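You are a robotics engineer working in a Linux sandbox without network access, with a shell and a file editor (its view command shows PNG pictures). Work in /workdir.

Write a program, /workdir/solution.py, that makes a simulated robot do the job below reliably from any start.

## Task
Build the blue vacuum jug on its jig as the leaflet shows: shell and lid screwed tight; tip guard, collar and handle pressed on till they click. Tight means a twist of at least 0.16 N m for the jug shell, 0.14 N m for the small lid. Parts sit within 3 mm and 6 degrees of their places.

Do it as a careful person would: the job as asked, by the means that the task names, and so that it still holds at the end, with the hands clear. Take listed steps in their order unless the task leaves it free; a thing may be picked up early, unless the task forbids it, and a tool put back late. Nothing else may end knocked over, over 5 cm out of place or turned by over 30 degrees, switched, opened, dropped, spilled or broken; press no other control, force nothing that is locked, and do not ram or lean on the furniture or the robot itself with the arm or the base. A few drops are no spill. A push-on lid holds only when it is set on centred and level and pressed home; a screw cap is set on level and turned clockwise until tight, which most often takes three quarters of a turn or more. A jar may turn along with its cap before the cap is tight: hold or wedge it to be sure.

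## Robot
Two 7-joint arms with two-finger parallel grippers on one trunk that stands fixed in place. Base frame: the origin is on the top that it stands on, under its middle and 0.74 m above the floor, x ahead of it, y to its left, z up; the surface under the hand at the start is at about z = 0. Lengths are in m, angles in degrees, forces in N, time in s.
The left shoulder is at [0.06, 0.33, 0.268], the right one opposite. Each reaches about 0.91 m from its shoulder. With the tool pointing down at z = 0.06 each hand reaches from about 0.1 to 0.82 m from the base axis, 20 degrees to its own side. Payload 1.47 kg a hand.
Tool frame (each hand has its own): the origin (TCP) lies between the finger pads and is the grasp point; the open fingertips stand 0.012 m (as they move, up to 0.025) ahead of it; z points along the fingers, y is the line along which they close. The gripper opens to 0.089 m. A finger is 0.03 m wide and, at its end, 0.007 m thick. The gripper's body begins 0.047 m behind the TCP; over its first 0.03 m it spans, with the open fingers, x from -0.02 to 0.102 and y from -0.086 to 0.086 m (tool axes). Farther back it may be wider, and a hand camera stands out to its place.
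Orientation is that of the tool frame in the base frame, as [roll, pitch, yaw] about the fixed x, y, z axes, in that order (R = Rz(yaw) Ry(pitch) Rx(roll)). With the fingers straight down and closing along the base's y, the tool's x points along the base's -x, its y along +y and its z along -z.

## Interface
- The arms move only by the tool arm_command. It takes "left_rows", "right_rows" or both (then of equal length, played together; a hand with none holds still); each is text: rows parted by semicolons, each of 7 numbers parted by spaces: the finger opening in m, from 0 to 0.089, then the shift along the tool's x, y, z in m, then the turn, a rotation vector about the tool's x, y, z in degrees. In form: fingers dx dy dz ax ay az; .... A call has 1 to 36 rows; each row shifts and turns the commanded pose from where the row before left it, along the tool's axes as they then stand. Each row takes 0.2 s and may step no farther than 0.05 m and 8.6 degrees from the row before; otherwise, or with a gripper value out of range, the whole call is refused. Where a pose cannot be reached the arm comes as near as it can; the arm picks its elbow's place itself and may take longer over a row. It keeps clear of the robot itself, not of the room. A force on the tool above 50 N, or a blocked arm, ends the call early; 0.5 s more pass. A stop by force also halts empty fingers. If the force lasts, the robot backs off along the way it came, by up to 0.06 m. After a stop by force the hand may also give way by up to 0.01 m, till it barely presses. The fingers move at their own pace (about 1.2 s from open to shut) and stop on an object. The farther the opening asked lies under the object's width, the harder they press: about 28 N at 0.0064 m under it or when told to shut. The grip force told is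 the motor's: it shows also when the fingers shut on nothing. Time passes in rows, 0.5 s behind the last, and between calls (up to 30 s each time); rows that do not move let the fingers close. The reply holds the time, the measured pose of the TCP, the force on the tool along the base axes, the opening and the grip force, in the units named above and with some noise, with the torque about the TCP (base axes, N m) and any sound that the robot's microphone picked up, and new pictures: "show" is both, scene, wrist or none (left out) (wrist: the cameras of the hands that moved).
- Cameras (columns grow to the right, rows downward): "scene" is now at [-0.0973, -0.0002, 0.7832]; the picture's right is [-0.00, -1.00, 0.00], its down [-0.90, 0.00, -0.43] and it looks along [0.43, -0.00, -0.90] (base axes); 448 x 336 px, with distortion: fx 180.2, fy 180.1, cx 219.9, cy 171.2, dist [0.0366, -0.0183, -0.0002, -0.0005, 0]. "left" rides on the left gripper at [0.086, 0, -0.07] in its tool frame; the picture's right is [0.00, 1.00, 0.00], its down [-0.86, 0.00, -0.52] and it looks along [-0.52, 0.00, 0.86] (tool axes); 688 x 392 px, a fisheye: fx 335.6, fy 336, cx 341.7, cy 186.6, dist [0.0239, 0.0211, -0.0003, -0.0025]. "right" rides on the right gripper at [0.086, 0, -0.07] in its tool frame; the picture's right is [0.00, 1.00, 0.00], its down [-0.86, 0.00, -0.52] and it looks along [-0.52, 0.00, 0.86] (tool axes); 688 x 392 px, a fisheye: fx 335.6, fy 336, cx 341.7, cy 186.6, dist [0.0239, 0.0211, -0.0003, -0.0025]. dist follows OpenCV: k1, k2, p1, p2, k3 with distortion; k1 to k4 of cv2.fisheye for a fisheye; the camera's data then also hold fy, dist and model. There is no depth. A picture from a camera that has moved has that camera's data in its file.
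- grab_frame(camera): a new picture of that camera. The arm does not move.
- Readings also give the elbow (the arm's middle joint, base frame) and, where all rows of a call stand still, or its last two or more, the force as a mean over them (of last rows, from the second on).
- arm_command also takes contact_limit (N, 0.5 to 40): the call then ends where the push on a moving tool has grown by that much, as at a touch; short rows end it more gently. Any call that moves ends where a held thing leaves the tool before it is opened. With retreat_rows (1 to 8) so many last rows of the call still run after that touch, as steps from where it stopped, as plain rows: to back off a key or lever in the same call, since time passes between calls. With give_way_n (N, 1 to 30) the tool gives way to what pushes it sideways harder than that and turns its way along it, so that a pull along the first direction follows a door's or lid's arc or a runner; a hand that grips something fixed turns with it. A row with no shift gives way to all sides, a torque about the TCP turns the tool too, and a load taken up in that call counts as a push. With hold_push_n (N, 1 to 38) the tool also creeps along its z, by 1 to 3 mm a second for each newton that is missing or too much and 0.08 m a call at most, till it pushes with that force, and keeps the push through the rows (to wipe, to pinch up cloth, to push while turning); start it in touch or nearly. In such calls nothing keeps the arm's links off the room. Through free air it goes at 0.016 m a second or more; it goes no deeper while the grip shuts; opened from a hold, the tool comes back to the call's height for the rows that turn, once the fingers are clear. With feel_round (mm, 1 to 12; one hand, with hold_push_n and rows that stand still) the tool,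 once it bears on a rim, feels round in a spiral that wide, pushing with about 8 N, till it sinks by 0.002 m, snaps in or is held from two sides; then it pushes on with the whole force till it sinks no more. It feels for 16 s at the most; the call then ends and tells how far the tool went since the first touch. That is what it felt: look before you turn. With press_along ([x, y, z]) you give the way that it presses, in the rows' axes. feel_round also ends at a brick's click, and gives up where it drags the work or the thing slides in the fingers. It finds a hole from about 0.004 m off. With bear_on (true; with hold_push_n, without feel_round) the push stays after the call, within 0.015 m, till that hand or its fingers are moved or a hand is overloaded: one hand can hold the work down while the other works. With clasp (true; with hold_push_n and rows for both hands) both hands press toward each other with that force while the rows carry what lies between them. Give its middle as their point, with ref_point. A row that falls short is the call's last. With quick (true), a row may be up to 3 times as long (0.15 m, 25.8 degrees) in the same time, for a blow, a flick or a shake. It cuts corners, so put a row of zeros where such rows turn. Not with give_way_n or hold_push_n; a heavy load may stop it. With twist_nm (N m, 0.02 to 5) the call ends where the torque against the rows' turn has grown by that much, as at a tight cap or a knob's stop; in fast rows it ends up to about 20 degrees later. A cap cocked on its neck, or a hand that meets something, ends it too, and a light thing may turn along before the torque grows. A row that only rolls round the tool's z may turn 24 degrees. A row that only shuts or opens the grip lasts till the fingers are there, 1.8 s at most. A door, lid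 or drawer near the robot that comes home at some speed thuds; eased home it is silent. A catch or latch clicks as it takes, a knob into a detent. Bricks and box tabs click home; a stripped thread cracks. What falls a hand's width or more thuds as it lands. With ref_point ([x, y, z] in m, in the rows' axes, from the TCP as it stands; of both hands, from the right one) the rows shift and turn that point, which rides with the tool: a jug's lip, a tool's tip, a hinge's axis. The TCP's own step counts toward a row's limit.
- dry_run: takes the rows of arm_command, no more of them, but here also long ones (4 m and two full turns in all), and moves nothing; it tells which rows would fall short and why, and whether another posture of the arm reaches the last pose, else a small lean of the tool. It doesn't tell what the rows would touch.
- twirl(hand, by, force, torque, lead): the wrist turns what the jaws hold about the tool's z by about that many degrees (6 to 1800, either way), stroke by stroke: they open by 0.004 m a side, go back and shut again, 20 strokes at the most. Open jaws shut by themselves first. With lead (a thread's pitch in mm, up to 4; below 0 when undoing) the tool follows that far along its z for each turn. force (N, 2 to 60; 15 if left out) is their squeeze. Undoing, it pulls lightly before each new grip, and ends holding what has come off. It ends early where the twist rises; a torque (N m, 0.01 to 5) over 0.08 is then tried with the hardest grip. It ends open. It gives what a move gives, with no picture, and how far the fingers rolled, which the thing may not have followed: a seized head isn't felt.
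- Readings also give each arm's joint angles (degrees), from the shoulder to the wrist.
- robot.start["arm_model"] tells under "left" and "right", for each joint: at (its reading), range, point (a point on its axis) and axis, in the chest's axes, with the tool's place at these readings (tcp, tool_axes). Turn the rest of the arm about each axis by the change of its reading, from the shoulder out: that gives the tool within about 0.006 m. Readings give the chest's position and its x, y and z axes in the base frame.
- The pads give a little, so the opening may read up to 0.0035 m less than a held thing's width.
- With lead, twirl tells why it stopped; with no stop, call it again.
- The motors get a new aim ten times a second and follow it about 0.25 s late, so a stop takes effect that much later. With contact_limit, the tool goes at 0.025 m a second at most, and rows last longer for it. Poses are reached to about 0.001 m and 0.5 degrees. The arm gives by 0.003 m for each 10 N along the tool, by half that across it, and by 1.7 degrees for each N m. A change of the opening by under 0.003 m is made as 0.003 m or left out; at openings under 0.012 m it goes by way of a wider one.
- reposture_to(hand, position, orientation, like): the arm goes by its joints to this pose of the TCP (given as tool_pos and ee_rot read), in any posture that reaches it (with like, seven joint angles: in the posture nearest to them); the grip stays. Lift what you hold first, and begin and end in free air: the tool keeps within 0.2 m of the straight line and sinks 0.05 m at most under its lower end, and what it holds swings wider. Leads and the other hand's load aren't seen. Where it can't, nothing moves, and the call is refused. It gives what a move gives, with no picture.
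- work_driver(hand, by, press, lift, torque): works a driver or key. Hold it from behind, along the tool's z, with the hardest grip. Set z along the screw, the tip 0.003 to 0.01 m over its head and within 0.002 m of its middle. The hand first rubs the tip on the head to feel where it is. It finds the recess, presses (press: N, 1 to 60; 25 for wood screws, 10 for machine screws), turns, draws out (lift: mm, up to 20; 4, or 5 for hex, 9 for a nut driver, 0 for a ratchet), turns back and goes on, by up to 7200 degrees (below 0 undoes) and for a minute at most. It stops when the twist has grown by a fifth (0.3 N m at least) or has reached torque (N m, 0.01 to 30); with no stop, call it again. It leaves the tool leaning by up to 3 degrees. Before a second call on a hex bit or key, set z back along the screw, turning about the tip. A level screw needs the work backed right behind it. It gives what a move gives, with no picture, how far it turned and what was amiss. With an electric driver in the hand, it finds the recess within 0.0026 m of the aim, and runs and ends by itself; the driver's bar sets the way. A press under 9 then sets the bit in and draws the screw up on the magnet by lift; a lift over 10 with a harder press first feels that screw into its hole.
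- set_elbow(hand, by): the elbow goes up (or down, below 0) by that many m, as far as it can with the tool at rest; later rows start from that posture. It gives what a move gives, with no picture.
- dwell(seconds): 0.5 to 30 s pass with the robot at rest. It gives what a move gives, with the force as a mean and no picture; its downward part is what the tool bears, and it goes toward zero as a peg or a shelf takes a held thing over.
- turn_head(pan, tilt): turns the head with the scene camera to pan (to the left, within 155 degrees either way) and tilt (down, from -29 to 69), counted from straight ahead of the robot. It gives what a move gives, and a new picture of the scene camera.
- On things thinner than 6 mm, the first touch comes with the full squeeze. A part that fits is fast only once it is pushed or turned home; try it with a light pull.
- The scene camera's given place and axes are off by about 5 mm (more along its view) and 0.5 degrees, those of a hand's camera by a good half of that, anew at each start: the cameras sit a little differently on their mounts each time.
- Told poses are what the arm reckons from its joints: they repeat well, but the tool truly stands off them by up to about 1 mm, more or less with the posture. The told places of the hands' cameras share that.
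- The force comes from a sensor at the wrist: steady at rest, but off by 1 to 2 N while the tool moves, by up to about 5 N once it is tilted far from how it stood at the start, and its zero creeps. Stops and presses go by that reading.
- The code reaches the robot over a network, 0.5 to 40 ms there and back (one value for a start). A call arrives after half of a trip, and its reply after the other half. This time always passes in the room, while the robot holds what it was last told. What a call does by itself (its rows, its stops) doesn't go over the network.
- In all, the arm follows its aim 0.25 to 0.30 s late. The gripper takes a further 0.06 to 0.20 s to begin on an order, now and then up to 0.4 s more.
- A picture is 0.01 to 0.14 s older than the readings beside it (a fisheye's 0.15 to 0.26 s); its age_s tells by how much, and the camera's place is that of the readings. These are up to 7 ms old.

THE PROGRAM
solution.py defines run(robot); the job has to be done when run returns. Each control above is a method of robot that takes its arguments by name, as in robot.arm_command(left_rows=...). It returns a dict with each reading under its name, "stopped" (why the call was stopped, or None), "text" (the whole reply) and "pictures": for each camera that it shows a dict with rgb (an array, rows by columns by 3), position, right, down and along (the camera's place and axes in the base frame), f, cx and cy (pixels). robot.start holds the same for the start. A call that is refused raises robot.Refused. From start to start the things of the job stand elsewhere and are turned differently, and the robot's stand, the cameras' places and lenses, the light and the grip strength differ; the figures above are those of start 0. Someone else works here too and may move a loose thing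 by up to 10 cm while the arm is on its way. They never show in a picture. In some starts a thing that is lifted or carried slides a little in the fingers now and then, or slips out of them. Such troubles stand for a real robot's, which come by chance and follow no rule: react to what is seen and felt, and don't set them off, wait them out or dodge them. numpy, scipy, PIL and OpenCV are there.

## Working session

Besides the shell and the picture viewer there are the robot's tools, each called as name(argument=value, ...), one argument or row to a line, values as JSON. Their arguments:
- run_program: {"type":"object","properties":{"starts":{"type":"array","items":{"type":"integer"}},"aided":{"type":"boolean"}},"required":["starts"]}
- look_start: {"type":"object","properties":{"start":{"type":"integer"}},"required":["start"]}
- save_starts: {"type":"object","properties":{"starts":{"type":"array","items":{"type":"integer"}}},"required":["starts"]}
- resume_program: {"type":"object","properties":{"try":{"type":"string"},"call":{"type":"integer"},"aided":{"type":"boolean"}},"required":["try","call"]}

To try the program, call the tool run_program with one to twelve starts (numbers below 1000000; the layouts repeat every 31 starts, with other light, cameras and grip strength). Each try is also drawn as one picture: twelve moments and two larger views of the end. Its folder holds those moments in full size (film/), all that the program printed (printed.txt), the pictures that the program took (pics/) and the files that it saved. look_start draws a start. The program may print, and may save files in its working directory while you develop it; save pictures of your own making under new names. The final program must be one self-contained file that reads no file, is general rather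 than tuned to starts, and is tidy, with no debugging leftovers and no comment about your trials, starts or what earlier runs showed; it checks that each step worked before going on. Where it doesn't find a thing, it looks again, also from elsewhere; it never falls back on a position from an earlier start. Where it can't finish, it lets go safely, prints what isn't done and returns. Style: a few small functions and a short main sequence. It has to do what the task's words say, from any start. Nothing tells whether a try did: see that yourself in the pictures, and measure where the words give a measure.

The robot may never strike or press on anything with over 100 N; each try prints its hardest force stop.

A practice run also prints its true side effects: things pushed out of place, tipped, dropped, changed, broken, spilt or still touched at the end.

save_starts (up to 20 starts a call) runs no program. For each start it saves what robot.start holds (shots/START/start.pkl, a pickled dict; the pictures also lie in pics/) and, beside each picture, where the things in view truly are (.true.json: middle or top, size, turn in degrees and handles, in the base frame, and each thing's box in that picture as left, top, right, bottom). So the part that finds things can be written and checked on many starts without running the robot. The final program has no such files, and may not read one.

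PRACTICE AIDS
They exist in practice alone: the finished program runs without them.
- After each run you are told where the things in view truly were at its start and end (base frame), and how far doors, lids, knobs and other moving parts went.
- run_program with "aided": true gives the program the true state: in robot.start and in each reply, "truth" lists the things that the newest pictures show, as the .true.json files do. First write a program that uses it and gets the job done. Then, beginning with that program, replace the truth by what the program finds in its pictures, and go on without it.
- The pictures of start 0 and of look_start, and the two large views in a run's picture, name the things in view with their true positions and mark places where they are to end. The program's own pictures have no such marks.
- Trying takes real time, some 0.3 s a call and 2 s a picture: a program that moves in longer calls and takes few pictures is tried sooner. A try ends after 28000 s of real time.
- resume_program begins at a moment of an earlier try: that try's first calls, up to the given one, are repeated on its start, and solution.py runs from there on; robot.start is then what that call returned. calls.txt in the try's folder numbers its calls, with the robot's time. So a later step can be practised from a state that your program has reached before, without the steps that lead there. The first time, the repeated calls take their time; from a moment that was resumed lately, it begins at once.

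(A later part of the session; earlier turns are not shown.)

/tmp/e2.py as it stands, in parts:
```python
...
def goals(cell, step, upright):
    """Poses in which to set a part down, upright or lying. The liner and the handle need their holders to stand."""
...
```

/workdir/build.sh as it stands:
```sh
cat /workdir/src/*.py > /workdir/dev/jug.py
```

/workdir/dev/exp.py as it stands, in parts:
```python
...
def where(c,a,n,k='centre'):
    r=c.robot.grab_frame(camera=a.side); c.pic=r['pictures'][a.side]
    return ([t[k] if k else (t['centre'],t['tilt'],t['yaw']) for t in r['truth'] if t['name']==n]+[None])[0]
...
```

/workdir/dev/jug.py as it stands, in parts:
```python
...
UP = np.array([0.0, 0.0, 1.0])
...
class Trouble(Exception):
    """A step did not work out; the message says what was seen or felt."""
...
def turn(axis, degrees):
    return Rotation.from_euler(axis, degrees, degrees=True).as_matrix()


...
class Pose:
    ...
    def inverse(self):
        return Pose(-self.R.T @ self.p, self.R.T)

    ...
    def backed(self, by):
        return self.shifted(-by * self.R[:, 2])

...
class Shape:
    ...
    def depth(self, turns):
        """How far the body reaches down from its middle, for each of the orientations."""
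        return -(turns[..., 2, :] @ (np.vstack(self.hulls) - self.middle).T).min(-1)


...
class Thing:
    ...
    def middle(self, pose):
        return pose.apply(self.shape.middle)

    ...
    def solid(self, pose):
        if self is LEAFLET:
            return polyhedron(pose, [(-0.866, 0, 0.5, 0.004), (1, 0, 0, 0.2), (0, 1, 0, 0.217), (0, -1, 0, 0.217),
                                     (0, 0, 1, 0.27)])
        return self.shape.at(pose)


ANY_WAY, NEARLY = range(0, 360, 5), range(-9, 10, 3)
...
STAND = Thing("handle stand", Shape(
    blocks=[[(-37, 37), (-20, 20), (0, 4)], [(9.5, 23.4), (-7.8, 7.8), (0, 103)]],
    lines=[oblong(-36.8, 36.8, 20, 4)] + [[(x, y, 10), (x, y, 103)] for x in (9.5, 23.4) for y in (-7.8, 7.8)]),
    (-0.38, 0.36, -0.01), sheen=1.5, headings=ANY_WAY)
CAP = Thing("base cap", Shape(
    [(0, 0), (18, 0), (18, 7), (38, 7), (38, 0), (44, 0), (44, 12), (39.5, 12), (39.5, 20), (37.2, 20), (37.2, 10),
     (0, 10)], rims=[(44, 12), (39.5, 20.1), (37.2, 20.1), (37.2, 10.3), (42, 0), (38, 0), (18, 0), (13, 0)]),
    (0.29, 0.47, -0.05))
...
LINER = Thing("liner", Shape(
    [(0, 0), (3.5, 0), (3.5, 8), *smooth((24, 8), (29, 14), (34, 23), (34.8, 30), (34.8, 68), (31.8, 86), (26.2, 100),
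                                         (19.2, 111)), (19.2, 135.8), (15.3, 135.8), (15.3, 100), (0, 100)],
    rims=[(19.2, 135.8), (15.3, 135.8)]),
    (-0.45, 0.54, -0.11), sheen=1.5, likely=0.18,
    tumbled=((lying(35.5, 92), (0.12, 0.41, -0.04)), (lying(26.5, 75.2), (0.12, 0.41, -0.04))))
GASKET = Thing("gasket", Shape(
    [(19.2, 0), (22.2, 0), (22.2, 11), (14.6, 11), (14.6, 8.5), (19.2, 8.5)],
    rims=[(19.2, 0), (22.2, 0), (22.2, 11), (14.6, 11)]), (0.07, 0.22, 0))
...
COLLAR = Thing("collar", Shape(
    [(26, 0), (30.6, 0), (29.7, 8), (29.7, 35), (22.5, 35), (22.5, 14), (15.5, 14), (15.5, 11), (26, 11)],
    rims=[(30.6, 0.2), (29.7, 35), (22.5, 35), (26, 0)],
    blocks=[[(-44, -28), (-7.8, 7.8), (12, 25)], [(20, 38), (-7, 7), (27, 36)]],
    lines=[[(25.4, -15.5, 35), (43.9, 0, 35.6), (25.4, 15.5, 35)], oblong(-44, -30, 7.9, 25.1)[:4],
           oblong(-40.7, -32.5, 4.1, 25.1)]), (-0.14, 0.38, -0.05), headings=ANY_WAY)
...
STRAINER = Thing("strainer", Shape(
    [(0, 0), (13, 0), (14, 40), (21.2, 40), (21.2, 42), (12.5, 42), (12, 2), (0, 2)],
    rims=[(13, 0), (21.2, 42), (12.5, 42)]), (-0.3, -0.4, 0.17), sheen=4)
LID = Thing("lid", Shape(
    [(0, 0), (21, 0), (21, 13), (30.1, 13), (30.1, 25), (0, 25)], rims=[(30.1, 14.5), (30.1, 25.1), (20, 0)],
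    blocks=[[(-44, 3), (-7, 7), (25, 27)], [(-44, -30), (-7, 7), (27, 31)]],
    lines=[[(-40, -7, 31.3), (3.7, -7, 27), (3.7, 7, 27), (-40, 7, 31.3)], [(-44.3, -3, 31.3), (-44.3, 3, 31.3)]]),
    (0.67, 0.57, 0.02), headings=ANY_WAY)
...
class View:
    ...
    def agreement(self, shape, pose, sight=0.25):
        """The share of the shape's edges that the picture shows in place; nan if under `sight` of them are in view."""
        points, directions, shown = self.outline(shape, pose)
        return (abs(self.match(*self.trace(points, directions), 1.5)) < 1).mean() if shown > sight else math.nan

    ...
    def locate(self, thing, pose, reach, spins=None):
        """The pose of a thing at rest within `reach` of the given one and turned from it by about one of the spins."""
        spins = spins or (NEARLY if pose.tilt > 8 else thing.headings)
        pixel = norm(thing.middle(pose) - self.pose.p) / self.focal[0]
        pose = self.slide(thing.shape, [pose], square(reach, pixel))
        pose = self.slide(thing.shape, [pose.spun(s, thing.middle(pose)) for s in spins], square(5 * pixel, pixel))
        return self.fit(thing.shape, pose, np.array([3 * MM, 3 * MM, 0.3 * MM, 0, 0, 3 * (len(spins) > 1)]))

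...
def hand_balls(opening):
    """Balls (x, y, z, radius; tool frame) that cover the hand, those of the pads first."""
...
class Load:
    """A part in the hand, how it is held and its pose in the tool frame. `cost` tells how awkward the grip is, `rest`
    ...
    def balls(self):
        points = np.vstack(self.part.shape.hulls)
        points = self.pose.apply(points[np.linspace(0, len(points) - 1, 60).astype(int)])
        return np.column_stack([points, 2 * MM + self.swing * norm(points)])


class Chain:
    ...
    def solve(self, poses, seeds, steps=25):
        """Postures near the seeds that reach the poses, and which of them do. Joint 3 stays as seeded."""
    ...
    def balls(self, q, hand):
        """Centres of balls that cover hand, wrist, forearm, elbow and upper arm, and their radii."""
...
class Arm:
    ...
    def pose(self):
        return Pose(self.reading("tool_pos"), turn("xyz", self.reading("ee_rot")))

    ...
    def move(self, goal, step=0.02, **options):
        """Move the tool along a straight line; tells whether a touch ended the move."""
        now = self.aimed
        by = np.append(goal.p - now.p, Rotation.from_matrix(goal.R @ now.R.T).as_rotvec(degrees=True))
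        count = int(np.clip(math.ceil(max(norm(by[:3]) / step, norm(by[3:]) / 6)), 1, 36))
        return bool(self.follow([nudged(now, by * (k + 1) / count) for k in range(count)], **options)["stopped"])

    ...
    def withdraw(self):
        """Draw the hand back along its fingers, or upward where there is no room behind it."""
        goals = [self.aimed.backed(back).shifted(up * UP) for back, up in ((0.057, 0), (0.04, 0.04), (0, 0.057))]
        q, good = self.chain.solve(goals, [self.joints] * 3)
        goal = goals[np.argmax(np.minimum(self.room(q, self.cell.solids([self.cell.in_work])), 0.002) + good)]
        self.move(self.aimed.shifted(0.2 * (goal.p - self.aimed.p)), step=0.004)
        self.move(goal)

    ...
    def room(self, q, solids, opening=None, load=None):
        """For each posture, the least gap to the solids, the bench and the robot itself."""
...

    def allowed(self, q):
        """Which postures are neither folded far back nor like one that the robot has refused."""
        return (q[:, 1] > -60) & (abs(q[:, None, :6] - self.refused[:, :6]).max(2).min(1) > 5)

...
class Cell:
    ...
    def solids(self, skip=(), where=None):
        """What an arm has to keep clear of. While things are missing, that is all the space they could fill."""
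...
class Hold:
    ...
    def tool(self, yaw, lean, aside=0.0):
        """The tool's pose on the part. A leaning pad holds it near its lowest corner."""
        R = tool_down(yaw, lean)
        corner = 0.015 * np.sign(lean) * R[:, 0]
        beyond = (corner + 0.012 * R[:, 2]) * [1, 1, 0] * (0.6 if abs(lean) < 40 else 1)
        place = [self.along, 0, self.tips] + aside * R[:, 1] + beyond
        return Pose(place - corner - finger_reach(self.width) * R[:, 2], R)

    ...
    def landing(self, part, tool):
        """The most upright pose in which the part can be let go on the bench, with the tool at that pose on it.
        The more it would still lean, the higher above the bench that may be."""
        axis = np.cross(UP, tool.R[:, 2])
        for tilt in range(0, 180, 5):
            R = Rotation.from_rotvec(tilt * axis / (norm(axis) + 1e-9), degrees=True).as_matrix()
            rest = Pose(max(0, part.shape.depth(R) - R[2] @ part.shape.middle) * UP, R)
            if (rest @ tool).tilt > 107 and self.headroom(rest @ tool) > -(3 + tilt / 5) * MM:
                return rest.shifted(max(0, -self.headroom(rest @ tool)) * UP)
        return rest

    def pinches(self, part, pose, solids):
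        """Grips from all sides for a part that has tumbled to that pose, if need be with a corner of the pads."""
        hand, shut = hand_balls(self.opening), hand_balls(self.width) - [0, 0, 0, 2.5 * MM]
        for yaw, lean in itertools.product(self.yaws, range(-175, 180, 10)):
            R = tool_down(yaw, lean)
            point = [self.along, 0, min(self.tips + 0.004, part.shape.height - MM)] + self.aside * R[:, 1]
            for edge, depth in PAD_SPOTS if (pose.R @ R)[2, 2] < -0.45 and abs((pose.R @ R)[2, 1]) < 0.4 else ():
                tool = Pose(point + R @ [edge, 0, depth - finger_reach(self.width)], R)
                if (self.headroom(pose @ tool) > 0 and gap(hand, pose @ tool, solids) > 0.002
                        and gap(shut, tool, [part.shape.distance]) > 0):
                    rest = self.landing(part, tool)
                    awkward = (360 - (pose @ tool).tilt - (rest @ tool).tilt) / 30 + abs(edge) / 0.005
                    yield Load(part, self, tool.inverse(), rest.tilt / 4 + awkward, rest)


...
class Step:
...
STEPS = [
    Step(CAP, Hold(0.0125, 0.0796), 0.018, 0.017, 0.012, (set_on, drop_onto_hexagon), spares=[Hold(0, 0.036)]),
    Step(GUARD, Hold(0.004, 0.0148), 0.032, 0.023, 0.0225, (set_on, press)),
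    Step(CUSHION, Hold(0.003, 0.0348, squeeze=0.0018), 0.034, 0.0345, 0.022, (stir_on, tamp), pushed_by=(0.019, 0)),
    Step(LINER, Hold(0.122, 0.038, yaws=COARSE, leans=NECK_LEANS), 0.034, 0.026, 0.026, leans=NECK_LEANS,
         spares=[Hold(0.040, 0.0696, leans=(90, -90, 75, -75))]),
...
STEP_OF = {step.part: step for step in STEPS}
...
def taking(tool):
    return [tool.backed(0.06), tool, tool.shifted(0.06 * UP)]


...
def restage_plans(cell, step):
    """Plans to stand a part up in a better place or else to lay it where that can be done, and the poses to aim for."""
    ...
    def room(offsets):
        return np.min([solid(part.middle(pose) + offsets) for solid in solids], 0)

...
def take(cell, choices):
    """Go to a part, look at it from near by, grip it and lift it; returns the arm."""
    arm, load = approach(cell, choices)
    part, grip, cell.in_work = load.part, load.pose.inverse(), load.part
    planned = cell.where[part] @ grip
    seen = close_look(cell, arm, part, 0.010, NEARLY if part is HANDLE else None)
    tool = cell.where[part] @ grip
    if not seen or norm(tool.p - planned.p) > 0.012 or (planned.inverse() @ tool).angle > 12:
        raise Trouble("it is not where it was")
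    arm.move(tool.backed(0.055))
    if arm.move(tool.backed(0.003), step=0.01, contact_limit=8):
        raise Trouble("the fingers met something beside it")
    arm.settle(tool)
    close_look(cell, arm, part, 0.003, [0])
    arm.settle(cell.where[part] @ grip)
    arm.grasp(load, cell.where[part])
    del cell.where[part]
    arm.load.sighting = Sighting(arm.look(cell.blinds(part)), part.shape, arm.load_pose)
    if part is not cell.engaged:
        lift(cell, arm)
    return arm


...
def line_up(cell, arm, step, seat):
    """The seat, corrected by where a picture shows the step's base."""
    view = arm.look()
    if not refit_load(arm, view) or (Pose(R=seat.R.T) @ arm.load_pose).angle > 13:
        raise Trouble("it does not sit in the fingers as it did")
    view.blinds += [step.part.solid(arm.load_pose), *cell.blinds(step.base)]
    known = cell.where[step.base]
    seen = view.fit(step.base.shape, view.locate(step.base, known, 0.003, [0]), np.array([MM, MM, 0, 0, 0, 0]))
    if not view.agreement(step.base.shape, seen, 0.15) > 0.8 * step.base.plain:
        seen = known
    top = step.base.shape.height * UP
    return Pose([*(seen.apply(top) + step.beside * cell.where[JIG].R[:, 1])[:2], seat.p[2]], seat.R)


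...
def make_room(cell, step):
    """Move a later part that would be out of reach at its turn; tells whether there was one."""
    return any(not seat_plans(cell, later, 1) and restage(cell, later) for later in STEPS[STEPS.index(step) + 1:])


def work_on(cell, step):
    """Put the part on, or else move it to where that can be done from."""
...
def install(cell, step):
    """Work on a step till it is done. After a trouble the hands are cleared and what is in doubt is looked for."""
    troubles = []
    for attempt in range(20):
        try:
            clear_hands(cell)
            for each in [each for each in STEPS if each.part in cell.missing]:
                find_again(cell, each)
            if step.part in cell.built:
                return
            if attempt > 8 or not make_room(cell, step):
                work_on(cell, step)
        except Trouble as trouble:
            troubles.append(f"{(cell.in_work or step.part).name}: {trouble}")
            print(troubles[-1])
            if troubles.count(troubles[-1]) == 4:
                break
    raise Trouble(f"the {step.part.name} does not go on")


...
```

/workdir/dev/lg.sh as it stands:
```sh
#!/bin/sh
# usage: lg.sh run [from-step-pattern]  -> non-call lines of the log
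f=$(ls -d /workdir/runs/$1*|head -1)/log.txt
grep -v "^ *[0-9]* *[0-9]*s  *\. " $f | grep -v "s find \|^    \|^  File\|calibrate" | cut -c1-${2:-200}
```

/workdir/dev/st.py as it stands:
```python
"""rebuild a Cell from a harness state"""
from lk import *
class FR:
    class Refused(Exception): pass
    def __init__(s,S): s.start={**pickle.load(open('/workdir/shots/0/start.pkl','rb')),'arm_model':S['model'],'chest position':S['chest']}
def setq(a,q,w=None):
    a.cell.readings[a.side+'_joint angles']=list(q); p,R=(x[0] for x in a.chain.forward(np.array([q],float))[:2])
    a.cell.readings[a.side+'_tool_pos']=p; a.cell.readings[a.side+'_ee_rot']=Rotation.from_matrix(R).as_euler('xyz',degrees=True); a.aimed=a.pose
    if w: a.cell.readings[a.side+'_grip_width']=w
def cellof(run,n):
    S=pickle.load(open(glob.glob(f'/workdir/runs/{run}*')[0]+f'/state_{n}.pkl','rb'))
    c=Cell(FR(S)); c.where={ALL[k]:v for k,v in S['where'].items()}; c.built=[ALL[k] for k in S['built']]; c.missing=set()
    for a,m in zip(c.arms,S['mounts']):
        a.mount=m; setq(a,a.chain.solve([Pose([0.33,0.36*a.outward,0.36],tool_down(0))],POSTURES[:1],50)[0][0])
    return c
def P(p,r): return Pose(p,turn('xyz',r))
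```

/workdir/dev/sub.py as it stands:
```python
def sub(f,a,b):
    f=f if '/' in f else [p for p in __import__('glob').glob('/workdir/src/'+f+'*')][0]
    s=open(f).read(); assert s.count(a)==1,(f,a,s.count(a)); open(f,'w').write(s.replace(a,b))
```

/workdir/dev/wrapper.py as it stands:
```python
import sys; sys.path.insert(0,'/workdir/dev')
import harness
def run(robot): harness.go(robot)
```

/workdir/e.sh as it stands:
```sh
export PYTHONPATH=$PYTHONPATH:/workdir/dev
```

```bash
cd /workdir; . ./e.sh; sh dev/lg.sh 068_start224 170 | head -60; cat runs/068_start224/printed.txt | head -30
```

```text
413  594s === STEP gasket
426  617s scan gasket at [0.25 0.4  0.02] h0.16 [0.65, 0.56, 0.52, 0.48] [251.1 395.   11.8] t179.5 y-83.8 | err [0.2 0.  0.3] truth t180 y24.0
440  643s scan gasket at [0.25 0.4  0.  ] h0.015 [0.64, 0.63, 0.62, 0.62] [250.8 395.1  11.8] t176.8 y-90.3 | err [0.1 0.1 0.4] truth t180 y24.0
443  649s recover gasket [250.8 395.1  12.2] t176.8 y-173.7
443  657s PRINT moving the gasket to a free place
443  657s take gasket right lean 125 rest 75 37 cost 23.9 [ 53.  51.  30. 111.  19. -38. -39.]
451  672s close_look gasket [0.39, 0.73] [250.8 393.7  12.2] t176.8 y-164.1 | err [ 0.1 -1.2  0.7] truth t180 y24.0
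455  678s close_look gasket [0.64, 0.63] [250.9 394.1  12.2] t176.8 y-164.1 | err [ 0.2 -0.9  0.7] truth t180 y24.0
469  709s refit gasket [0.3, 0.44, 0.57] moved [ 0.1 -0.3 -2. ] [0. 0. 0.] | err [ 1.5 -1.  -1.5] truth t74 y-143.0
473  716s lower -3.2
476  719s restage gasket True [ 480.  -390.8   37.2] t75.0 y44.6
490  742s scan gasket at [ 0.48 -0.39  0.02] h0.16 [0.69, 0.5, 0.45, 0.43] [ 462.8 -370.7   11.2] t178.9 y-148.7 | err [-0.2 -0.7 -0.3] truth t180 y-153.0
503  763s scan gasket at [ 0.46 -0.37 -0.  ] h0.015 [0.69, 0.68, 0.68, 0.68] [ 463.2 -370.8   11.3] t179.2 y110.8 | err [ 0.1 -0.8 -0.2] truth t180 y-153.0
505  767s recover gasket [ 463.2 -370.8   11.3] t179.2 y5.3
505  775s PRINT moving the gasket to a free place
505  775s take gasket right lean 145 rest 75 34 cost 23.9 [-7. 35.  0. 93. -2. 87. -2.]
509  786s close_look gasket [0.47, 0.84] [ 464.3 -370.1   11.3] t179.2 y8.2 | err [ 1.2 -0.1 -0.2] truth t180 y-153.0
513  790s close_look gasket [0.54, 0.65] [ 463.6 -369.8   11.3] t179.2 y8.2 | err [ 0.5  0.2 -0.2] truth t180 y-153.0
522  815s refit gasket [0.0, 0.29, 0.4] moved [-0.2 -0.4 -1.5] [ 0.  0. -0.] | err [ 0.4 -0.2  0. ] truth t74 y39.0
525  820s lower -3.5
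528  823s restage gasket True [ 480.  -390.8   34.3] t75.0 y-114.3
545  846s scan gasket at [ 0.48 -0.39  0.02] h0.16 [0.68, 0.5, 0.5, 0.43] [ 467.  -360.6   11.6] t179.0 y-28.8 | err [-0.1 -0.6  0.1] truth t180 y-13.0
558  866s scan gasket at [ 0.47 -0.36  0.  ] h0.015 [0.69, 0.68, 0.68, 0.68] [ 467.1 -360.8   10.9] t179.5 y-24.8 | err [ 0.1 -0.8 -0.6] truth t180 y-13.0
560  870s recover gasket [ 467.1 -360.8   11.2] t179.5 y30.8
560  879s PRINT moving the gasket to a free place
560  879s take gasket right lean 145 rest 75 34 cost 23.9 [-8. 35.  0. 94.  1. 87.  1.]
564  889s close_look gasket [0.47, 0.84] [ 468.6 -360.2   11.2] t179.5 y21.5 | err [ 1.5 -0.2 -0.3] truth t180 y-13.0
569  894s close_look gasket [0.52, 0.6] [ 467.9 -359.6   11.2] t179.5 y21.5 | err [ 0.8  0.4 -0.3] truth t180 y-13.0
578  920s refit gasket [0.02, 0.28, 0.22] moved [0. 0. 0.] [0. 0. 0.] | err [0.5 2.6 0.8] truth t77 y-97.0
581  926s lower -8.5
584  928s restage gasket True [ 480.  -390.8   34.3] t75.0 y-152.9
601  952s scan gasket at [ 0.48 -0.39  0.02] h0.16 [0.68, 0.51, 0.0, 0.0] [ 472.  -353.2   11.3] t179.0 y62.5 | err [-0.  -0.3 -0.2] truth t180 y114.0
614  974s scan gasket at [ 0.47 -0.35 -0.  ] h0.015 [0.69, 0.68, 0.68, 0.68] [ 472.2 -353.5   11.2] t179.6 y68.2 | err [ 0.2 -0.5 -0.3] truth t180 y114.0
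616  978s recover gasket [ 472.2 -353.5   11.2] t179.6 y119.3
616  988s PRINT moving the gasket to a free place
616  988s take gasket right lean 145 rest 75 34 cost 23.8 [-7. 35.  0. 94.  2. 86.  3.]
620  998s close_look gasket [0.48, 0.65] [ 473.4 -352.8   11.2] t179.6 y126.9 | err [ 1.4  0.1 -0.3] truth t180 y114.0
625 1002s close_look gasket [0.53, 0.54] [ 473.7 -352.7   11.2] t179.6 y126.9 | err [ 1.7  0.3 -0.3] truth t180 y114.0
634 1025s refit gasket [0.16, 0.25, 0.59] moved [-0.1 -0.  -2.1] [ 0.  -0.8 -0. ] | err [ 0.4 -1.3  0.6] truth t76 y-175.0
637 1030s lower -2.5
640 1033s restage gasket True [ 480.  -390.8   34.3] t75.0 y177.7
657 1057s scan gasket at [ 0.48 -0.39  0.02] h0.16 [0.57, 0.49, 0.0, 0.0] [ 488.  -391.3   21.9] t90.9 y173.5 | err [-0.2 -1.2 -0.1] truth t90 y-157.0
670 1079s scan gasket at [ 0.49 -0.39 -0.  ] h0.015 [0.6, 0.59, 0.59, 0.59] [ 487.8 -391.2   21.6] t90.4 y117.8 | err [-0.3 -1.1 -0.4] truth t90 y-157.0
672 1084s recover gasket [ 487.8 -391.2   22.3] t90.4 y-67.2
672 1088s PRINT moving the gasket to a free place
672 1088s take gasket left lean 35 rest 0 0 cost 1.2 [  61.   50.    0.   85. -137.   24.  102.]
680 1101s close_look gasket [0.66, 0.83] [ 487.9 -390.8   22.3] t90.4 y-66.6 | err [-0.3 -0.7  0.2] truth t90 y-157.0
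685 1106s close_look gasket [0.5, 0.46] [ 487.7 -391.    22.3] t90.4 y-66.6 | err [-0.5 -0.9  0.2] truth t90 y-157.0
698 1130s refit gasket [0.48, 0.52, 0.61] moved [0.  0.1 0.2] [ 0. -0. -0.] | err [-0.8  2.4 -0.8] truth t2 y-128.0
702 1136s lower 0.1
705 1140s restage gasket True [280.  309.2   0. ] t0.0 y180.0
706 1142s take gasket left lean 20 rest 0 0 cost 0.7 [  3. -14.   0. 155.  -3.  59.  -5.]
710 1146s close_look gasket [0.19, 0.8] [281.1 306.6   0. ] t0.0 y180.0 | err [ 0.1 -0.4 -0.5] truth t0 y-127.0
714 1150s close_look gasket [0.64, 0.64] [281.2 306.6   0. ] t0.0 y180.0 | err [ 0.2 -0.4 -0.5] truth t0 y-127.0
723 1166s refit gasket [0.24, 0.66, 0.68] moved [0.3 0.3 0.5] [-0. -0. -0.] | err [ 0.6  0.2 -0. ] truth t1 y-159.0
723 1166s line_up [0.08] [279.9 109.7 153.5] t0.0 y150.2 shift [0.4 0.5 0. ]
725 1170s lower -0.7
729 1174s inspect gasket False [0.03] [ 5.  -4.4 -0.1] t0.6 y-0.0 | err [-15.2   5.  123.9] truth t22 y-142.0
729 1174s PRINT gasket: it is not seen in its place
742 1196s scan gasket at [0.28 0.11 0.17] h0.04 [0.0, 0.0, 0.0, 0.0] [285.2 114.2 154. ] t5.7 y0.4 | err [ -7.3   3.3 124.5] truth t22 y-142.0
moving the gasket to a free place
moving the gasket to a free place
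moving the gasket to a free place
moving the gasket to a free place
moving the gasket to a free place
gasket: it is not seen in its place
gasket: no arm can reach it
gasket: no arm can reach it
gasket: no arm can reach it
EXC SystemError('dev abort')
```

```bash
cd /workdir; . ./e.sh; cat > /tmp/d5.py <<'E'
from st import *
c=cellof('064_start224',413); a=c.arms[1]
q0=np.array([53,51,30,111,19,-38,-39.])
for nm,p in (('450',P([0.2538,0.3318,0.0642],[174.9,-56.0,80.3])),('452',P([0.2649,0.3355,0.0615],[174.6,-55.9,90.1])),('455',P([0.2703,0.3815,0.0301],[174.7,-55.9,90.1]))):
    q,g=a.chain.solve([p],[q0]); 
    cen,rad=a.chain.balls(q,hand_balls(0.0164))
    d=LINER.solid(c.where[LINER])(cen)[0]-rad
    print(nm,q.round(),g,d.min().round(4),d.argmin(),len(d))
p=P([0.2538,0.3318,0.0642],[174.9,-56.0,80.3]).backed(-0.06)
q,g=a.chain.solve([p],[q0]); cen,rad=a.chain.balls(q,hand_balls(0.0164)); d=LINER.solid(c.where[LINER])(cen)[0]-rad; print('planned',d.min(),d.argmin())
print(c.where[LINER].p)
E
python /tmp/d5.py; for r in runs/06[34]_*; do grep -h "line_up\|=== STEP" $r/log.txt 2>/dev/null | grep -A1 "STEP gasket" | grep line_up | cut -c1-100; done; grep -h -A40 "STEP gasket" runs/05[5-9]_*/log.txt runs/06[0-2]_*/log.txt | grep line_up | awk '{print $4}' | sort | uniq -c
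```

```text
450 [[ 53.  51.  30. 111.  19. -38. -39.]] [ True] 0.0283 34 45
452 [[ 45.  52.  30. 111.  -3. -31. -31.]] [ True] -0.0086 36 45
455 [[ 49.  62.  30.  96.   0. -27. -36.]] [ True] -0.0155 37 45
planned 0.0306620215177536 37
[0.2799 0.1097 0.0261]
613 1236s line_up [0.66] [228.7 110.6 153.5] t0.0 y-29.8 shift [-1.6  0.6  0. ]
426  965s line_up [0.71] [279.7 209.9 153.5] t0.0 y-89.9 shift [0.2 0.5 0. ]
344  811s line_up [0.78] [230.4  60.  153.5] t0.0 y-59.9 shift [ 0.5 -0.   0. ]
656 1348s line_up [0.77] [279.1   9.7 153.5] t0.0 y-29.7 shift [-1.1  1.   0. ]
361  824s line_up [0.71] [281.8   9.2 153.5] t0.0 y-30.2 shift [ 1.6 -0.8  0. ]
458 1007s line_up [0.79] [280.6 160.4 153.5] t0.0 y-29.8 shift [1.1 1.  0. ]
      1 [0.51]
      1 [0.54]
      1 [0.55]
      1 [0.56]
      2 [0.59]
      3 [0.62]
      1 [0.63]
      1 [0.65]
      1 [0.66]
      1 [0.68]
      1 [0.69]
      2 [0.74]
      1 [0.75]
      1 [0.7]
```

```bash
cd /workdir; . ./e.sh; cat > /tmp/e1.py <<'E'
from sub import sub
sub('3','''        spins = spins or (NEARLY if pose.tilt > 8 else thing.headings)
''','''        level = pose.tilt < 8 or (pose.tilt > 172 and len(thing.headings) == 1)
        spins = spins or (thing.headings if level else NEARLY)
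''')
sub('4','''        q, good = self.chain.solve(goals, [self.joints] * 3)
        goal = goals[np.argmax(np.minimum(self.room(q, self.cell.solids([self.cell.in_work])), 0.002) + good)]
''','''        goal = goals[np.argmax(np.minimum(self.room_at(goals, self.cell.solids([self.cell.in_work])), 0.002))]
''')
sub('4','''    def allowed(self, q):
''','''    def room_at(self, poses, solids):
        """The room that the arm would have at each of the poses, going there from its present posture."""
        q, good = self.chain.solve(poses, [self.joints] * len(poses))
        return np.where(good, self.room(q, solids), -1)

    def allowed(self, q):
''')
sub('6','''        The more it would still lean, the higher above the bench that may be."""
        axis = np.cross(UP, tool.R[:, 2])
        for tilt in range(0, 180, 5):
''','''        The more it would still lean, the higher that may be. Just short of its side it could fall either way."""
        axis = np.cross(UP, tool.R[:, 2])
        for tilt in (*range(0, 65, 5), *range(90, 180, 5)):
''')
sub('6','''                    yield Load(part, self, tool.inverse(), rest.tilt / 4 + awkward, rest)
''','''                    fall = part.middle(rest)[2] - part.shape.depth(rest.R)
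                    yield Load(part, self, tool.inverse(), rest.tilt / 4 + fall / 0.004 + awkward, rest)
''')
sub('7','''        raise Trouble("it is not where it was")
    arm.move(tool.backed(0.055))
''','''        raise Trouble("it is not where it was")
    if arm.room_at(taking(tool), cell.solids([part, STAND])).min() < -0.003:
        cell.in_work = None
        raise Trouble("this grip would bring the arm too near to something")
    arm.move(tool.backed(0.055))
''')
sub('7','''    if not view.agreement(step.base.shape, seen, 0.15) > 0.8 * step.base.plain:
        seen = known
''','''    share = view.agreement(step.base.shape, seen, 0.15)
    if share < 0.25 and step.base in cell.built:
        cell.built.remove(step.base)
        raise Trouble(f"the {step.base.name} is not seen in its place")
    seen = seen if share > 0.8 * step.base.plain else known
''')
sub('7','''            if attempt > 8 or not make_room(cell, step):
                work_on(cell, step)
''','''            due = next(each for each in STEPS if each.part not in cell.built)
            if attempt > 8 or not make_room(cell, due):
                work_on(cell, due)
''')
E
python /tmp/e1.py; sh build.sh; cat > /tmp/d6.py <<'E'
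from st import *
import time
def rep(c,step):
    t=time.time(); f,sp=restage_plans(c,step); pose=c.where[step.part]
    print(step.part.name,round(pose.tilt),round(time.time()-t,1),'s',len(sp),[(a.side,'w',l.hold.width,'lean',round(180-(pose@l.pose.inverse()).tilt),'rest',round(l.rest.tilt),round(180-(l.rest@l.pose.inverse()).tilt),'fall',round(1000*(l.part.middle(l.rest)[2]-l.part.shape.depth(l.rest.R)))) for a,l,q in f[:3]])
for part in (GASKET,CAP,COLLAR,LID,STRAINER):
  for tilt in (180,90):
    c=cellof('064_start224',413); c.built=[t for t in c.built if t is not part]
    R=turn('y',tilt); c.where[part]=Pose(np.array([.45,-.35,part.shape.depth(R)])-R@part.shape.middle,R); rep(c,STEP_OF[part])
E
python /tmp/d6.py
```

```text
gasket 180 8.6 s 60 [('right', 'w', 0.0034, 'lean', 25, 'rest', 90, 65, 'fall', 0), ('right', 'w', 0.0034, 'lean', 25, 'rest', 90, 65, 'fall', 0), ('right', 'w', 0.0034, 'lean', 25, 'rest', 90, 65, 'fall', 0)]
gasket 90 4.4 s 60 [('right', 'w', 0.008, 'lean', 57, 'rest', 0, 35, 'fall', 0), ('right', 'w', 0.008, 'lean', 60, 'rest', 0, 35, 'fall', 0), ('right', 'w', 0.008, 'lean', 56, 'rest', 0, 35, 'fall', 0)]
base cap 180 15.7 s 0 []
base cap 90 15.5 s 0 []
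collar 180 3.7 s 60 [('right', 'w', 0.058, 'lean', 25, 'rest', 90, 65, 'fall', 0), ('right', 'w', 0.058, 'lean', 25, 'rest', 90, 65, 'fall', 0), ('right', 'w', 0.058, 'lean', 25, 'rest', 90, 65, 'fall', 0)]
collar 90 1.8 s 60 [('right', 'w', 0.058, 'lean', 40, 'rest', 0, 50, 'fall', 0), ('right', 'w', 0.058, 'lean', 44, 'rest', 0, 50, 'fall', 0), ('right', 'w', 0.058, 'lean', 44, 'rest', 0, 50, 'fall', 0)]
lid 180 3.4 s 60 [('right', 'w', 0.059, 'lean', 15, 'rest', 95, 70, 'fall', 0), ('right', 'w', 0.059, 'lean', 15, 'rest', 95, 70, 'fall', 0), ('right', 'w', 0.059, 'lean', 15, 'rest', 95, 70, 'fall', 0)]
lid 90 1.5 s 60 [('right', 'w', 0.059, 'lean', 40, 'rest', 0, 50, 'fall', 0), ('right', 'w', 0.059, 'lean', 55, 'rest', 0, 35, 'fall', 0)]
strainer 180 15.5 s 60 [('right', 'w', 0.0267, 'lean', 35, 'rest', 90, 55, 'fall', 0), ('right', 'w', 0.0267, 'lean', 35, 'rest', 90, 55, 'fall', 0), ('left', 'w', 0.0267, 'lean', 45, 'rest', 90, 45, 'fall', 0)]
strainer 90 1.8 s 60 [('right', 'w', 0.041, 'lean', 40, 'rest', 0, 50, 'fall', 0), ('right', 'w', 0.041, 'lean', 55, 'rest', 0, 35, 'fall', 0)]
```

```bash
cd /workdir; . ./e.sh
cp dev/wrapper.py solution.py
```

```text
(no output)
```

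run_program(
  starts=[225,300,301,302,303,304,305,306,307,308,309,310],
  aided=true,
)

```text
start 225: the program ran to its end; ended at 240 s after 130 calls; force stops 0; side effects: none; picture: runs/069_start225/film.png
truly, at the start (base frame, m): small base cap middle [0.369, -0.106, 0.01], turned 72.0 degrees; rubber cushion middle [0.162, 0.303, 0.006], turned -57.0 degrees; glass liner middle [0.485, 0.311, 0.068], turned -117.0 degrees; neck gasket middle [0.402, 0.184, 0.006], turned -55.0 degrees; trim ring middle [0.245, -0.168, 0.002], turned -58.0 degrees; short strainer middle [0.189, -0.011, 0.021], turned 99.0 degrees; tip guard middle [0.323, 0.163, 0.006], turned -1.0 degrees; jug shell middle [0.204, 0.224, 0.043], turned 94.0 degrees; spout collar middle [0.273, -0.297, 0.018], turned -71.0 degrees; jug handle middle [0.415, -0.251, 0.064], turned 90.0 degrees; small lid middle [0.496, -0.39, 0.016], turned 126.0 degrees; leaflet middle [0.566, 0.015, 0.133], turned -89.0 degrees
truly, at the end (base frame, m): small base cap middle [0.369, -0.106, 0.01], turned 72.0 degrees; rubber cushion middle [0.162, 0.303, 0.006], turned -57.0 degrees; glass liner middle [0.485, 0.311, 0.068], turned -117.0 degrees; neck gasket middle [0.402, 0.184, 0.006], turned -55.0 degrees; trim ring middle [0.245, -0.168, 0.002], turned -58.0 degrees; short strainer middle [0.189, -0.011, 0.021], turned 99.0 degrees; tip guard middle [0.323, 0.163, 0.006], turned -1.0 degrees; jug shell middle [0.221, 0.192, 0.068], turned -167.0 degrees; spout collar middle [0.273, -0.297, 0.018], turned -71.0 degrees; jug handle middle [0.415, -0.251, 0.064], turned 90.0 degrees; small lid middle [0.496, -0.39, 0.016], turned 126.0 degrees
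moving the shell to a free place
moving the cushion to a free place
base cap: there is no way to it
moving the cushion to a free place
base cap: there is no way to it
moving the cushion to a free place
base cap: there is no way to it
EXC SystemError('dev abort')

start 300: the program ran to its end; ended at 1069 s after 693 calls; force stops 0; side effects: none; picture: runs/069_start300/film.png
truly, at the start (base frame, m): small base cap middle [0.252, 0.292, 0.01], turned 51.0 degrees; rubber cushion middle [0.431, 0.109, 0.006], turned -125.0 degrees; glass liner middle [0.405, 0.38, 0.072], turned -90.0 degrees; neck gasket middle [0.239, 0.398, 0.006], turned 20.0 degrees; trim ring middle [0.091, -0.187, 0.002], turned -130.0 degrees; short strainer middle [0.255, -0.007, 0.021], turned -92.0 degrees; tip guard middle [0.35, 0.249, 0.006], turned -159.0 degrees; jug shell middle [0.439, 0.576, 0.043], turned 76.0 degrees; spout collar middle [0.372, -0.27, 0.018], turned -164.0 degrees; jug handle middle [0.415, -0.151, 0.064], turned 90.0 degrees; small lid middle [0.14, 0.106, 0.016], turned -95.0 degrees; leaflet middle [0.584, 0.11, 0.133], turned -90.0 degrees
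truly, at the end (base frame, m): small base cap middle [0.28, 0.11, 0.022], turned -154.0 degrees; trim ring middle [0.28, 0.11, 0.146], turned -130.0 degrees; jug shell middle [0.28, 0.11, 0.092], turned 151.0 degrees; spout collar middle [0.28, 0.111, 0.167], turned -89.0 degrees; jug handle middle [0.279, 0.168, 0.132], turned -89.0 degrees; small lid middle [0.28, 0.117, 0.188], turned -89.0 degrees; leaflet middle [0.584, 0.11, 0.133], turned -90.0 degrees
moving the shell to a free place
moving the trim ring to a free place
handle: it stays 10 mm too high
the jug is built

start 301: the program ran to its end; ended at 1040 s after 667 calls; force stops 0; side effects: none; picture: runs/069_start301/film.png
truly, at the start (base frame, m): small base cap middle [0.383, 0.045, 0.01], turned 6.0 degrees; rubber cushion middle [0.33, -0.203, 0.006], turned 36.0 degrees; glass liner middle [0.31, 0.341, 0.068], turned -23.0 degrees; neck gasket middle [0.512, 0.184, 0.006], turned 98.0 degrees; trim ring middle [0.135, 0.009, 0.002], turned -107.0 degrees; short strainer middle [0.443, -0.252, 0.021], turned 108.0 degrees; tip guard middle [0.456, 0.118, 0.006], turned 20.0 degrees; jug shell middle [0.142, 0.142, 0.043], turned -162.0 degrees; spout collar middle [0.217, -0.258, 0.018], turned 26.0 degrees; jug handle middle [0.415, -0.351, 0.064], turned 90.0 degrees; small lid middle [0.343, -0.41, 0.016], turned -162.0 degrees; leaflet middle [0.584, -0.09, 0.133], turned -90.0 degrees
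truly, at the end (base frame, m): small base cap middle [0.28, -0.09, 0.022], turned -35.0 degrees; glass liner middle [0.281, -0.091, 0.094], turned -88.0 degrees; neck gasket middle [0.281, -0.091, 0.159], turned 35.0 degrees; trim ring middle [0.28, -0.09, 0.146], turned -108.0 degrees; short strainer middle [0.281, -0.091, 0.15], turned 107.0 degrees; jug shell middle [0.28, -0.09, 0.092], turned 55.0 degrees; spout collar middle [0.28, -0.089, 0.167], turned -93.0 degrees; jug handle middle [0.283, -0.032, 0.132], turned -93.0 degrees; small lid middle [0.28, -0.083, 0.188], turned -91.0 degrees
moving the shell to a free place
moving the shell to a free place
shell: it is not where it was
moving the shell to a free place
cushion: the fingers stand at 32.9 mm, not at 34.8
the jug is built

start 302: the program ran to its end; ended at 927 s after 604 calls; force stops 1, the hardest at 50 N; side effects: none; picture: runs/069_start302/film.png
truly, at the start (base frame, m): small base cap middle [0.205, 0.259, 0.01], turned -157.0 degrees; rubber cushion middle [0.399, 0.476, 0.006], turned -155.0 degrees; glass liner middle [0.405, 0.38, 0.072], turned -90.0 degrees; neck gasket middle [0.4, 0.212, 0.006], turned 100.0 degrees; trim ring middle [0.214, -0.008, 0.002], turned 166.0 degrees; short strainer middle [0.142, -0.093, 0.021], turned 91.0 degrees; tip guard middle [0.338, 0.263, 0.006], turned 40.0 degrees; jug shell middle [0.439, 0.069, 0.042], turned 37.0 degrees; spout collar middle [0.349, -0.287, 0.018], turned 152.0 degrees; jug handle middle [0.415, -0.151, 0.064], turned 90.0 degrees; small lid middle [0.175, -0.233, 0.016], turned -56.0 degrees; leaflet middle [0.584, 0.11, 0.133], turned -90.0 degrees
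truly, at the end (base frame, m): small base cap middle [0.28, 0.11, 0.022], turned -155.0 degrees; trim ring middle [0.28, 0.11, 0.146], turned -134.0 degrees; jug shell middle [0.28, 0.11, 0.092], turned -72.0 degrees; spout collar middle [0.28, 0.111, 0.167], turned -90.0 degrees; jug handle middle [0.281, 0.168, 0.132], turned -90.0 degrees; small lid middle [0.28, 0.117, 0.188], turned -92.0 degrees; leaflet middle [0.584, 0.11, 0.133], turned -90.0 degrees
moving the shell to a free place
moving the shell to a free place
shell: it is not where it was
moving the shell to a free place
the jug is built

start 303: the program ran to its end; ended at 974 s after 599 calls; force stops 0; side effects: none; picture: runs/069_start303/film.png
truly, at the start (base frame, m): small base cap middle [0.125, 0.197, 0.01], turned -49.0 degrees; rubber cushion middle [0.265, 0.346, 0.006], turned -64.0 degrees; glass liner middle [0.486, 0.422, 0.068], turned 45.0 degrees; neck gasket middle [0.239, 0.496, 0.006], turned -129.0 degrees; trim ring middle [0.549, -0.272, 0.002], turned 138.0 degrees; short strainer middle [0.313, -0.181, 0.021], turned -88.0 degrees; tip guard middle [0.164, 0.004, 0.006], turned 144.0 degrees; jug shell middle [0.333, 0.141, 0.043], turned -123.0 degrees; spout collar middle [0.415, 0.005, 0.018], turned -81.0 degrees; jug handle middle [0.415, -0.251, 0.064], turned 90.0 degrees; small lid middle [0.34, -0.334, 0.016], turned -117.0 degrees; leaflet middle [0.574, 0.058, 0.133], turned -92.0 degrees
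truly, at the end (base frame, m): small base cap middle [0.28, 0.01, 0.022], turned -95.0 degrees; trim ring middle [0.28, 0.01, 0.146], turned -163.0 degrees; short strainer middle [0.281, 0.009, 0.15], turned -92.0 degrees; jug shell middle [0.28, 0.01, 0.092], turned 99.0 degrees; spout collar middle [0.28, 0.011, 0.167], turned -90.0 degrees; jug handle middle [0.28, 0.068, 0.132], turned -90.0 degrees; small lid middle [0.28, 0.017, 0.188], turned -90.0 degrees
moving the cushion to a free place
moving the shell to a free place
moving the base cap to a free place
the handle is fast, though the picture does not show it quite in its place
the jug is built

start 304: the program ran to its end; ended at 880 s after 570 calls; force stops 1, the hardest at 50 N; side effects: none; picture: runs/069_start304/film.png
truly, at the start (base frame, m): small base cap middle [0.14, 0.008, 0.01], turned 47.0 degrees; rubber cushion middle [0.33, 0.249, 0.006], turned 158.0 degrees; glass liner middle [0.141, 0.165, 0.068], turned -117.0 degrees; neck gasket middle [0.526, 0.219, 0.006], turned 48.0 degrees; trim ring middle [0.14, -0.15, 0.002], turned -24.0 degrees; short strainer middle [0.185, -0.371, 0.021], turned -133.0 degrees; tip guard middle [0.409, -0.033, 0.006], turned -110.0 degrees; jug shell middle [0.308, 0.055, 0.043], turned -139.0 degrees; spout collar middle [0.34, -0.214, 0.018], turned 24.0 degrees; jug handle middle [0.415, -0.351, 0.064], turned 90.0 degrees; small lid middle [0.415, -0.484, 0.016], turned -143.0 degrees; leaflet middle [0.584, -0.09, 0.133], turned -90.0 degrees
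truly, at the end (base frame, m): small base cap middle [0.28, -0.09, 0.022], turned 26.0 degrees; glass liner middle [0.281, -0.09, 0.094], turned -92.0 degrees; neck gasket middle [0.281, -0.09, 0.159], turned -16.0 degrees; trim ring middle [0.28, -0.09, 0.146], turned -26.0 degrees; jug shell middle [0.28, -0.09, 0.092], turned 73.0 degrees; spout collar middle [0.28, -0.089, 0.167], turned -90.0 degrees; jug handle middle [0.28, -0.032, 0.132], turned -90.0 degrees; small lid middle [0.28, -0.083, 0.188], turned -92.0 degrees
moving the shell to a free place
moving the strainer to a free place
the jug is built

start 305: the program ran to its end; ended at 981 s after 605 calls; force stops 0; side effects: none; picture: runs/069_start305/film.png
truly, at the start (base frame, m): small base cap middle [0.095, 0.125, 0.01], turned -117.0 degrees; rubber cushion middle [0.176, 0.354, 0.006], turned -30.0 degrees; glass liner middle [0.405, 0.28, 0.072], turned -90.0 degrees; neck gasket middle [0.28, 0.372, 0.006], turned -160.0 degrees; trim ring middle [0.125, -0.051, 0.002], turned -100.0 degrees; short strainer middle [0.137, -0.207, 0.021], turned -161.0 degrees; tip guard middle [0.421, 0.127, 0.006], turned 21.0 degrees; jug shell middle [0.332, 0.153, 0.068], turned -115.0 degrees; spout collar middle [0.416, -0.13, 0.018], turned -127.0 degrees; jug handle middle [0.415, -0.251, 0.064], turned 90.0 degrees; small lid middle [0.235, -0.145, 0.016], turned 105.0 degrees; leaflet middle [0.584, 0.035, 0.133], turned -90.0 degrees
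truly, at the end (base frame, m): small base cap middle [0.28, 0.01, 0.022], turned -154.0 degrees; trim ring middle [0.28, 0.01, 0.146], turned -162.0 degrees; jug shell middle [0.28, 0.01, 0.092], turned 91.0 degrees; spout collar middle [0.28, 0.011, 0.167], turned -90.0 degrees; jug handle middle [0.28, 0.068, 0.132], turned -90.0 degrees; small lid middle [0.28, 0.017, 0.188], turned -92.0 degrees
moving the cushion to a free place
moving the strainer to a free place
strainer: the right hand did not get there (stopped in row 3 (right hand): the held thing left the tool; the commanded pose is now the measured one)
moving the strainer to a free place
the jug is built

start 306: the program ran to its end; ended at 846 s after 527 calls; force stops 0; side effects: none; picture: runs/069_start306/film.png
truly, at the start (base frame, m): small base cap middle [0.198, 0.053, 0.01], turned 107.0 degrees; rubber cushion middle [0.5, 0.165, 0.006], turned -131.0 degrees; glass liner middle [0.367, 0.392, 0.068], turned -155.0 degrees; neck gasket middle [0.332, 0.15, 0.006], turned -158.0 degrees; trim ring middle [0.223, -0.291, 0.002], turned -35.0 degrees; short strainer middle [0.156, -0.121, 0.021], turned -73.0 degrees; tip guard middle [0.159, 0.205, 0.006], turned -105.0 degrees; jug shell middle [0.423, -0.003, 0.043], turned 9.0 degrees; spout collar middle [0.399, -0.155, 0.018], turned 82.0 degrees; jug handle middle [0.415, -0.351, 0.064], turned 90.0 degrees; small lid middle [0.26, -0.411, 0.016], turned 1.0 degrees; leaflet middle [0.584, -0.09, 0.133], turned -90.0 degrees
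truly, at the end (base frame, m): small base cap middle [0.28, -0.09, 0.022], turned 85.0 degrees; trim ring middle [0.28, -0.091, 0.146], turned -65.0 degrees; short strainer middle [0.279, -0.091, 0.15], turned -46.0 degrees; jug shell middle [0.28, -0.09, 0.092], turned 86.0 degrees; spout collar middle [0.28, -0.089, 0.167], turned -90.0 degrees; jug handle middle [0.28, -0.032, 0.132], turned -90.0 degrees; small lid middle [0.28, -0.083, 0.188], turned -91.0 degrees
moving the shell to a free place
the jug is built

start 307: the program ran to its end; ended at 838 s after 526 calls; force stops 1, the hardest at 50 N; side effects: none; picture: runs/069_start307/film.png
truly, at the start (base frame, m): small base cap middle [0.117, -0.037, 0.01], turned -170.0 degrees; rubber cushion middle [0.405, 0.07, 0.006], turned 83.0 degrees; glass liner middle [0.316, 0.103, 0.068], turned 160.0 degrees; neck gasket middle [0.301, 0.191, 0.006], turned -106.0 degrees; trim ring middle [0.388, -0.225, 0.002], turned 157.0 degrees; short strainer middle [0.222, -0.23, 0.021], turned -155.0 degrees; tip guard middle [0.212, 0.012, 0.006], turned -108.0 degrees; jug shell middle [0.095, 0.173, 0.043], turned 172.0 degrees; spout collar middle [0.416, -0.097, 0.018], turned -64.0 degrees; jug handle middle [0.415, -0.351, 0.064], turned 90.0 degrees; small lid middle [0.307, -0.459, 0.016], turned 5.0 degrees; leaflet middle [0.584, -0.09, 0.133], turned -90.0 degrees
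truly, at the end (base frame, m): small base cap middle [0.28, -0.09, 0.022], turned -154.0 degrees; trim ring middle [0.28, -0.09, 0.146], turned -173.0 degrees; short strainer middle [0.279, -0.09, 0.15], turned -124.0 degrees; jug shell middle [0.28, -0.09, 0.092], turned 156.0 degrees; spout collar middle [0.28, -0.089, 0.167], turned -90.0 degrees; jug handle middle [0.28, -0.032, 0.132], turned -90.0 degrees; small lid middle [0.28, -0.083, 0.188], turned -91.0 degrees
moving the shell to a free place
the jug is built

start 308: the program ran to its end; ended at 931 s after 597 calls; force stops 0; side effects: none; picture: runs/069_start308/film.png
truly, at the start (base frame, m): small base cap middle [0.141, 0.021, 0.01], turned -76.0 degrees; rubber cushion middle [0.194, 0.373, 0.006], turned -171.0 degrees; glass liner middle [0.47, 0.324, 0.068], turned 14.0 degrees; neck gasket middle [0.172, 0.153, 0.006], turned 4.0 degrees; trim ring middle [0.353, -0.399, 0.002], turned 177.0 degrees; short strainer middle [0.399, -0.028, 0.021], turned 172.0 degrees; tip guard middle [0.233, 0.241, 0.006], turned -113.0 degrees; jug shell middle [0.403, 0.154, 0.043], turned -14.0 degrees; spout collar middle [0.362, -0.127, 0.018], turned -113.0 degrees; jug handle middle [0.415, -0.251, 0.064], turned 90.0 degrees; small lid middle [0.178, -0.132, 0.016], turned -116.0 degrees; leaflet middle [0.584, 0.01, 0.133], turned -90.0 degrees
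truly, at the end (base frame, m): small base cap middle [0.28, 0.01, 0.022], turned -95.0 degrees; trim ring middle [0.28, 0.01, 0.146], turned -123.0 degrees; jug shell middle [0.28, 0.01, 0.092], turned -115.0 degrees; spout collar middle [0.28, 0.011, 0.167], turned -89.0 degrees; jug handle middle [0.279, 0.068, 0.132], turned -89.0 degrees; small lid middle [0.28, 0.017, 0.188], turned -91.0 degrees
moving the cushion to a free place
moving the shell to a free place
shell: it is not where it was
the jug is built

start 309: the program ran to its end; ended at 996 s after 635 calls; force stops 0; side effects: none; picture: runs/069_start309/film.png
truly, at the start (base frame, m): small base cap middle [0.087, 0.091, 0.01], turned -180.0 degrees; rubber cushion middle [0.201, 0.27, 0.006], turned 27.0 degrees; glass liner middle [0.375, -0.01, 0.044], turned 102.0 degrees; neck gasket middle [0.266, 0.384, 0.006], turned 33.0 degrees; trim ring middle [0.184, 0.109, 0.002], turned 162.0 degrees; short strainer middle [0.502, -0.27, 0.021], turned 69.0 degrees; tip guard middle [0.424, 0.392, 0.006], turned -144.0 degrees; jug shell middle [0.315, 0.146, 0.043], turned -169.0 degrees; spout collar middle [0.274, -0.209, 0.018], turned 84.0 degrees; jug handle middle [0.365, -0.301, 0.064], turned 90.0 degrees; small lid middle [0.265, -0.323, 0.016], turned 153.0 degrees; leaflet middle [0.52, -0.007, 0.133], turned -92.0 degrees
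truly, at the end (base frame, m): small base cap middle [0.23, -0.04, 0.022], turned 86.0 degrees; trim ring middle [0.23, -0.04, 0.146], turned 163.0 degrees; jug shell middle [0.23, -0.04, 0.092], turned -101.0 degrees; spout collar middle [0.23, -0.039, 0.167], turned -89.0 degrees; jug handle middle [0.229, 0.018, 0.132], turned -89.0 degrees; small lid middle [0.23, -0.033, 0.188], turned -89.0 degrees
moving the liner to a free place
moving the shell to a free place
moving the strainer to a free place
moving the lid to a free place
the jug is built

start 310: the program ran to its end; ended at 1364 s after 950 calls; force stops 0; side effects: asm handle is still touched; picture: runs/069_start310/film.png
truly, at the start (base frame, m): small base cap middle [0.16, 0.216, 0.01], turned -117.0 degrees; rubber cushion middle [0.395, -0.102, 0.006], turned -141.0 degrees; glass liner middle [0.225, 0.063, 0.068], turned -109.0 degrees; neck gasket middle [0.329, 0.274, 0.006], turned 102.0 degrees; trim ring middle [0.103, -0.168, 0.002], turned -49.0 degrees; short strainer middle [0.126, -0.071, 0.021], turned 15.0 degrees; tip guard middle [0.19, -0.008, 0.006], turned -40.0 degrees; jug shell middle [0.393, 0.097, 0.043], turned 67.0 degrees; spout collar middle [0.326, -0.294, 0.018], turned 28.0 degrees; jug handle middle [0.415, -0.351, 0.064], turned 90.0 degrees; small lid middle [0.364, -0.434, 0.016], turned 177.0 degrees; leaflet middle [0.584, -0.09, 0.133], turned -90.0 degrees
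truly, at the end (base frame, m): small base cap middle [0.28, -0.09, 0.022], turned 26.0 degrees; glass liner middle [0.281, -0.09, 0.094], turned -113.0 degrees; neck gasket middle [0.28, -0.09, 0.159], turned 37.0 degrees; trim ring middle [0.28, -0.089, 0.146], turned -169.0 degrees; short strainer middle [0.126, -0.071, 0.021], turned 15.0 degrees; jug shell middle [0.28, -0.09, 0.092], turned 56.0 degrees; spout collar middle [0.28, -0.089, 0.167], turned -83.0 degrees; jug handle middle [0.283, -0.031, 0.142], turned -90.0 degrees; small lid middle [0.364, -0.434, 0.016], turned 177.0 degrees; leaflet middle [0.584, -0.09, 0.133], turned -90.0 degrees
moving the shell to a free place
the tip guard is fast, though the picture does not show it quite in its place
trim ring: there is no way to it
trim ring: there is no way to it
moving the trim ring to a free place
trim ring: it is not seen in its place
the collar is fast, though the picture does not show it quite in its place
handle: it stays 9 mm too high
handle: it stays 9 mm too high
handle: it stays 8 mm too high
handle: it stays 9 mm too high
EXC SystemError('dev abort')
```

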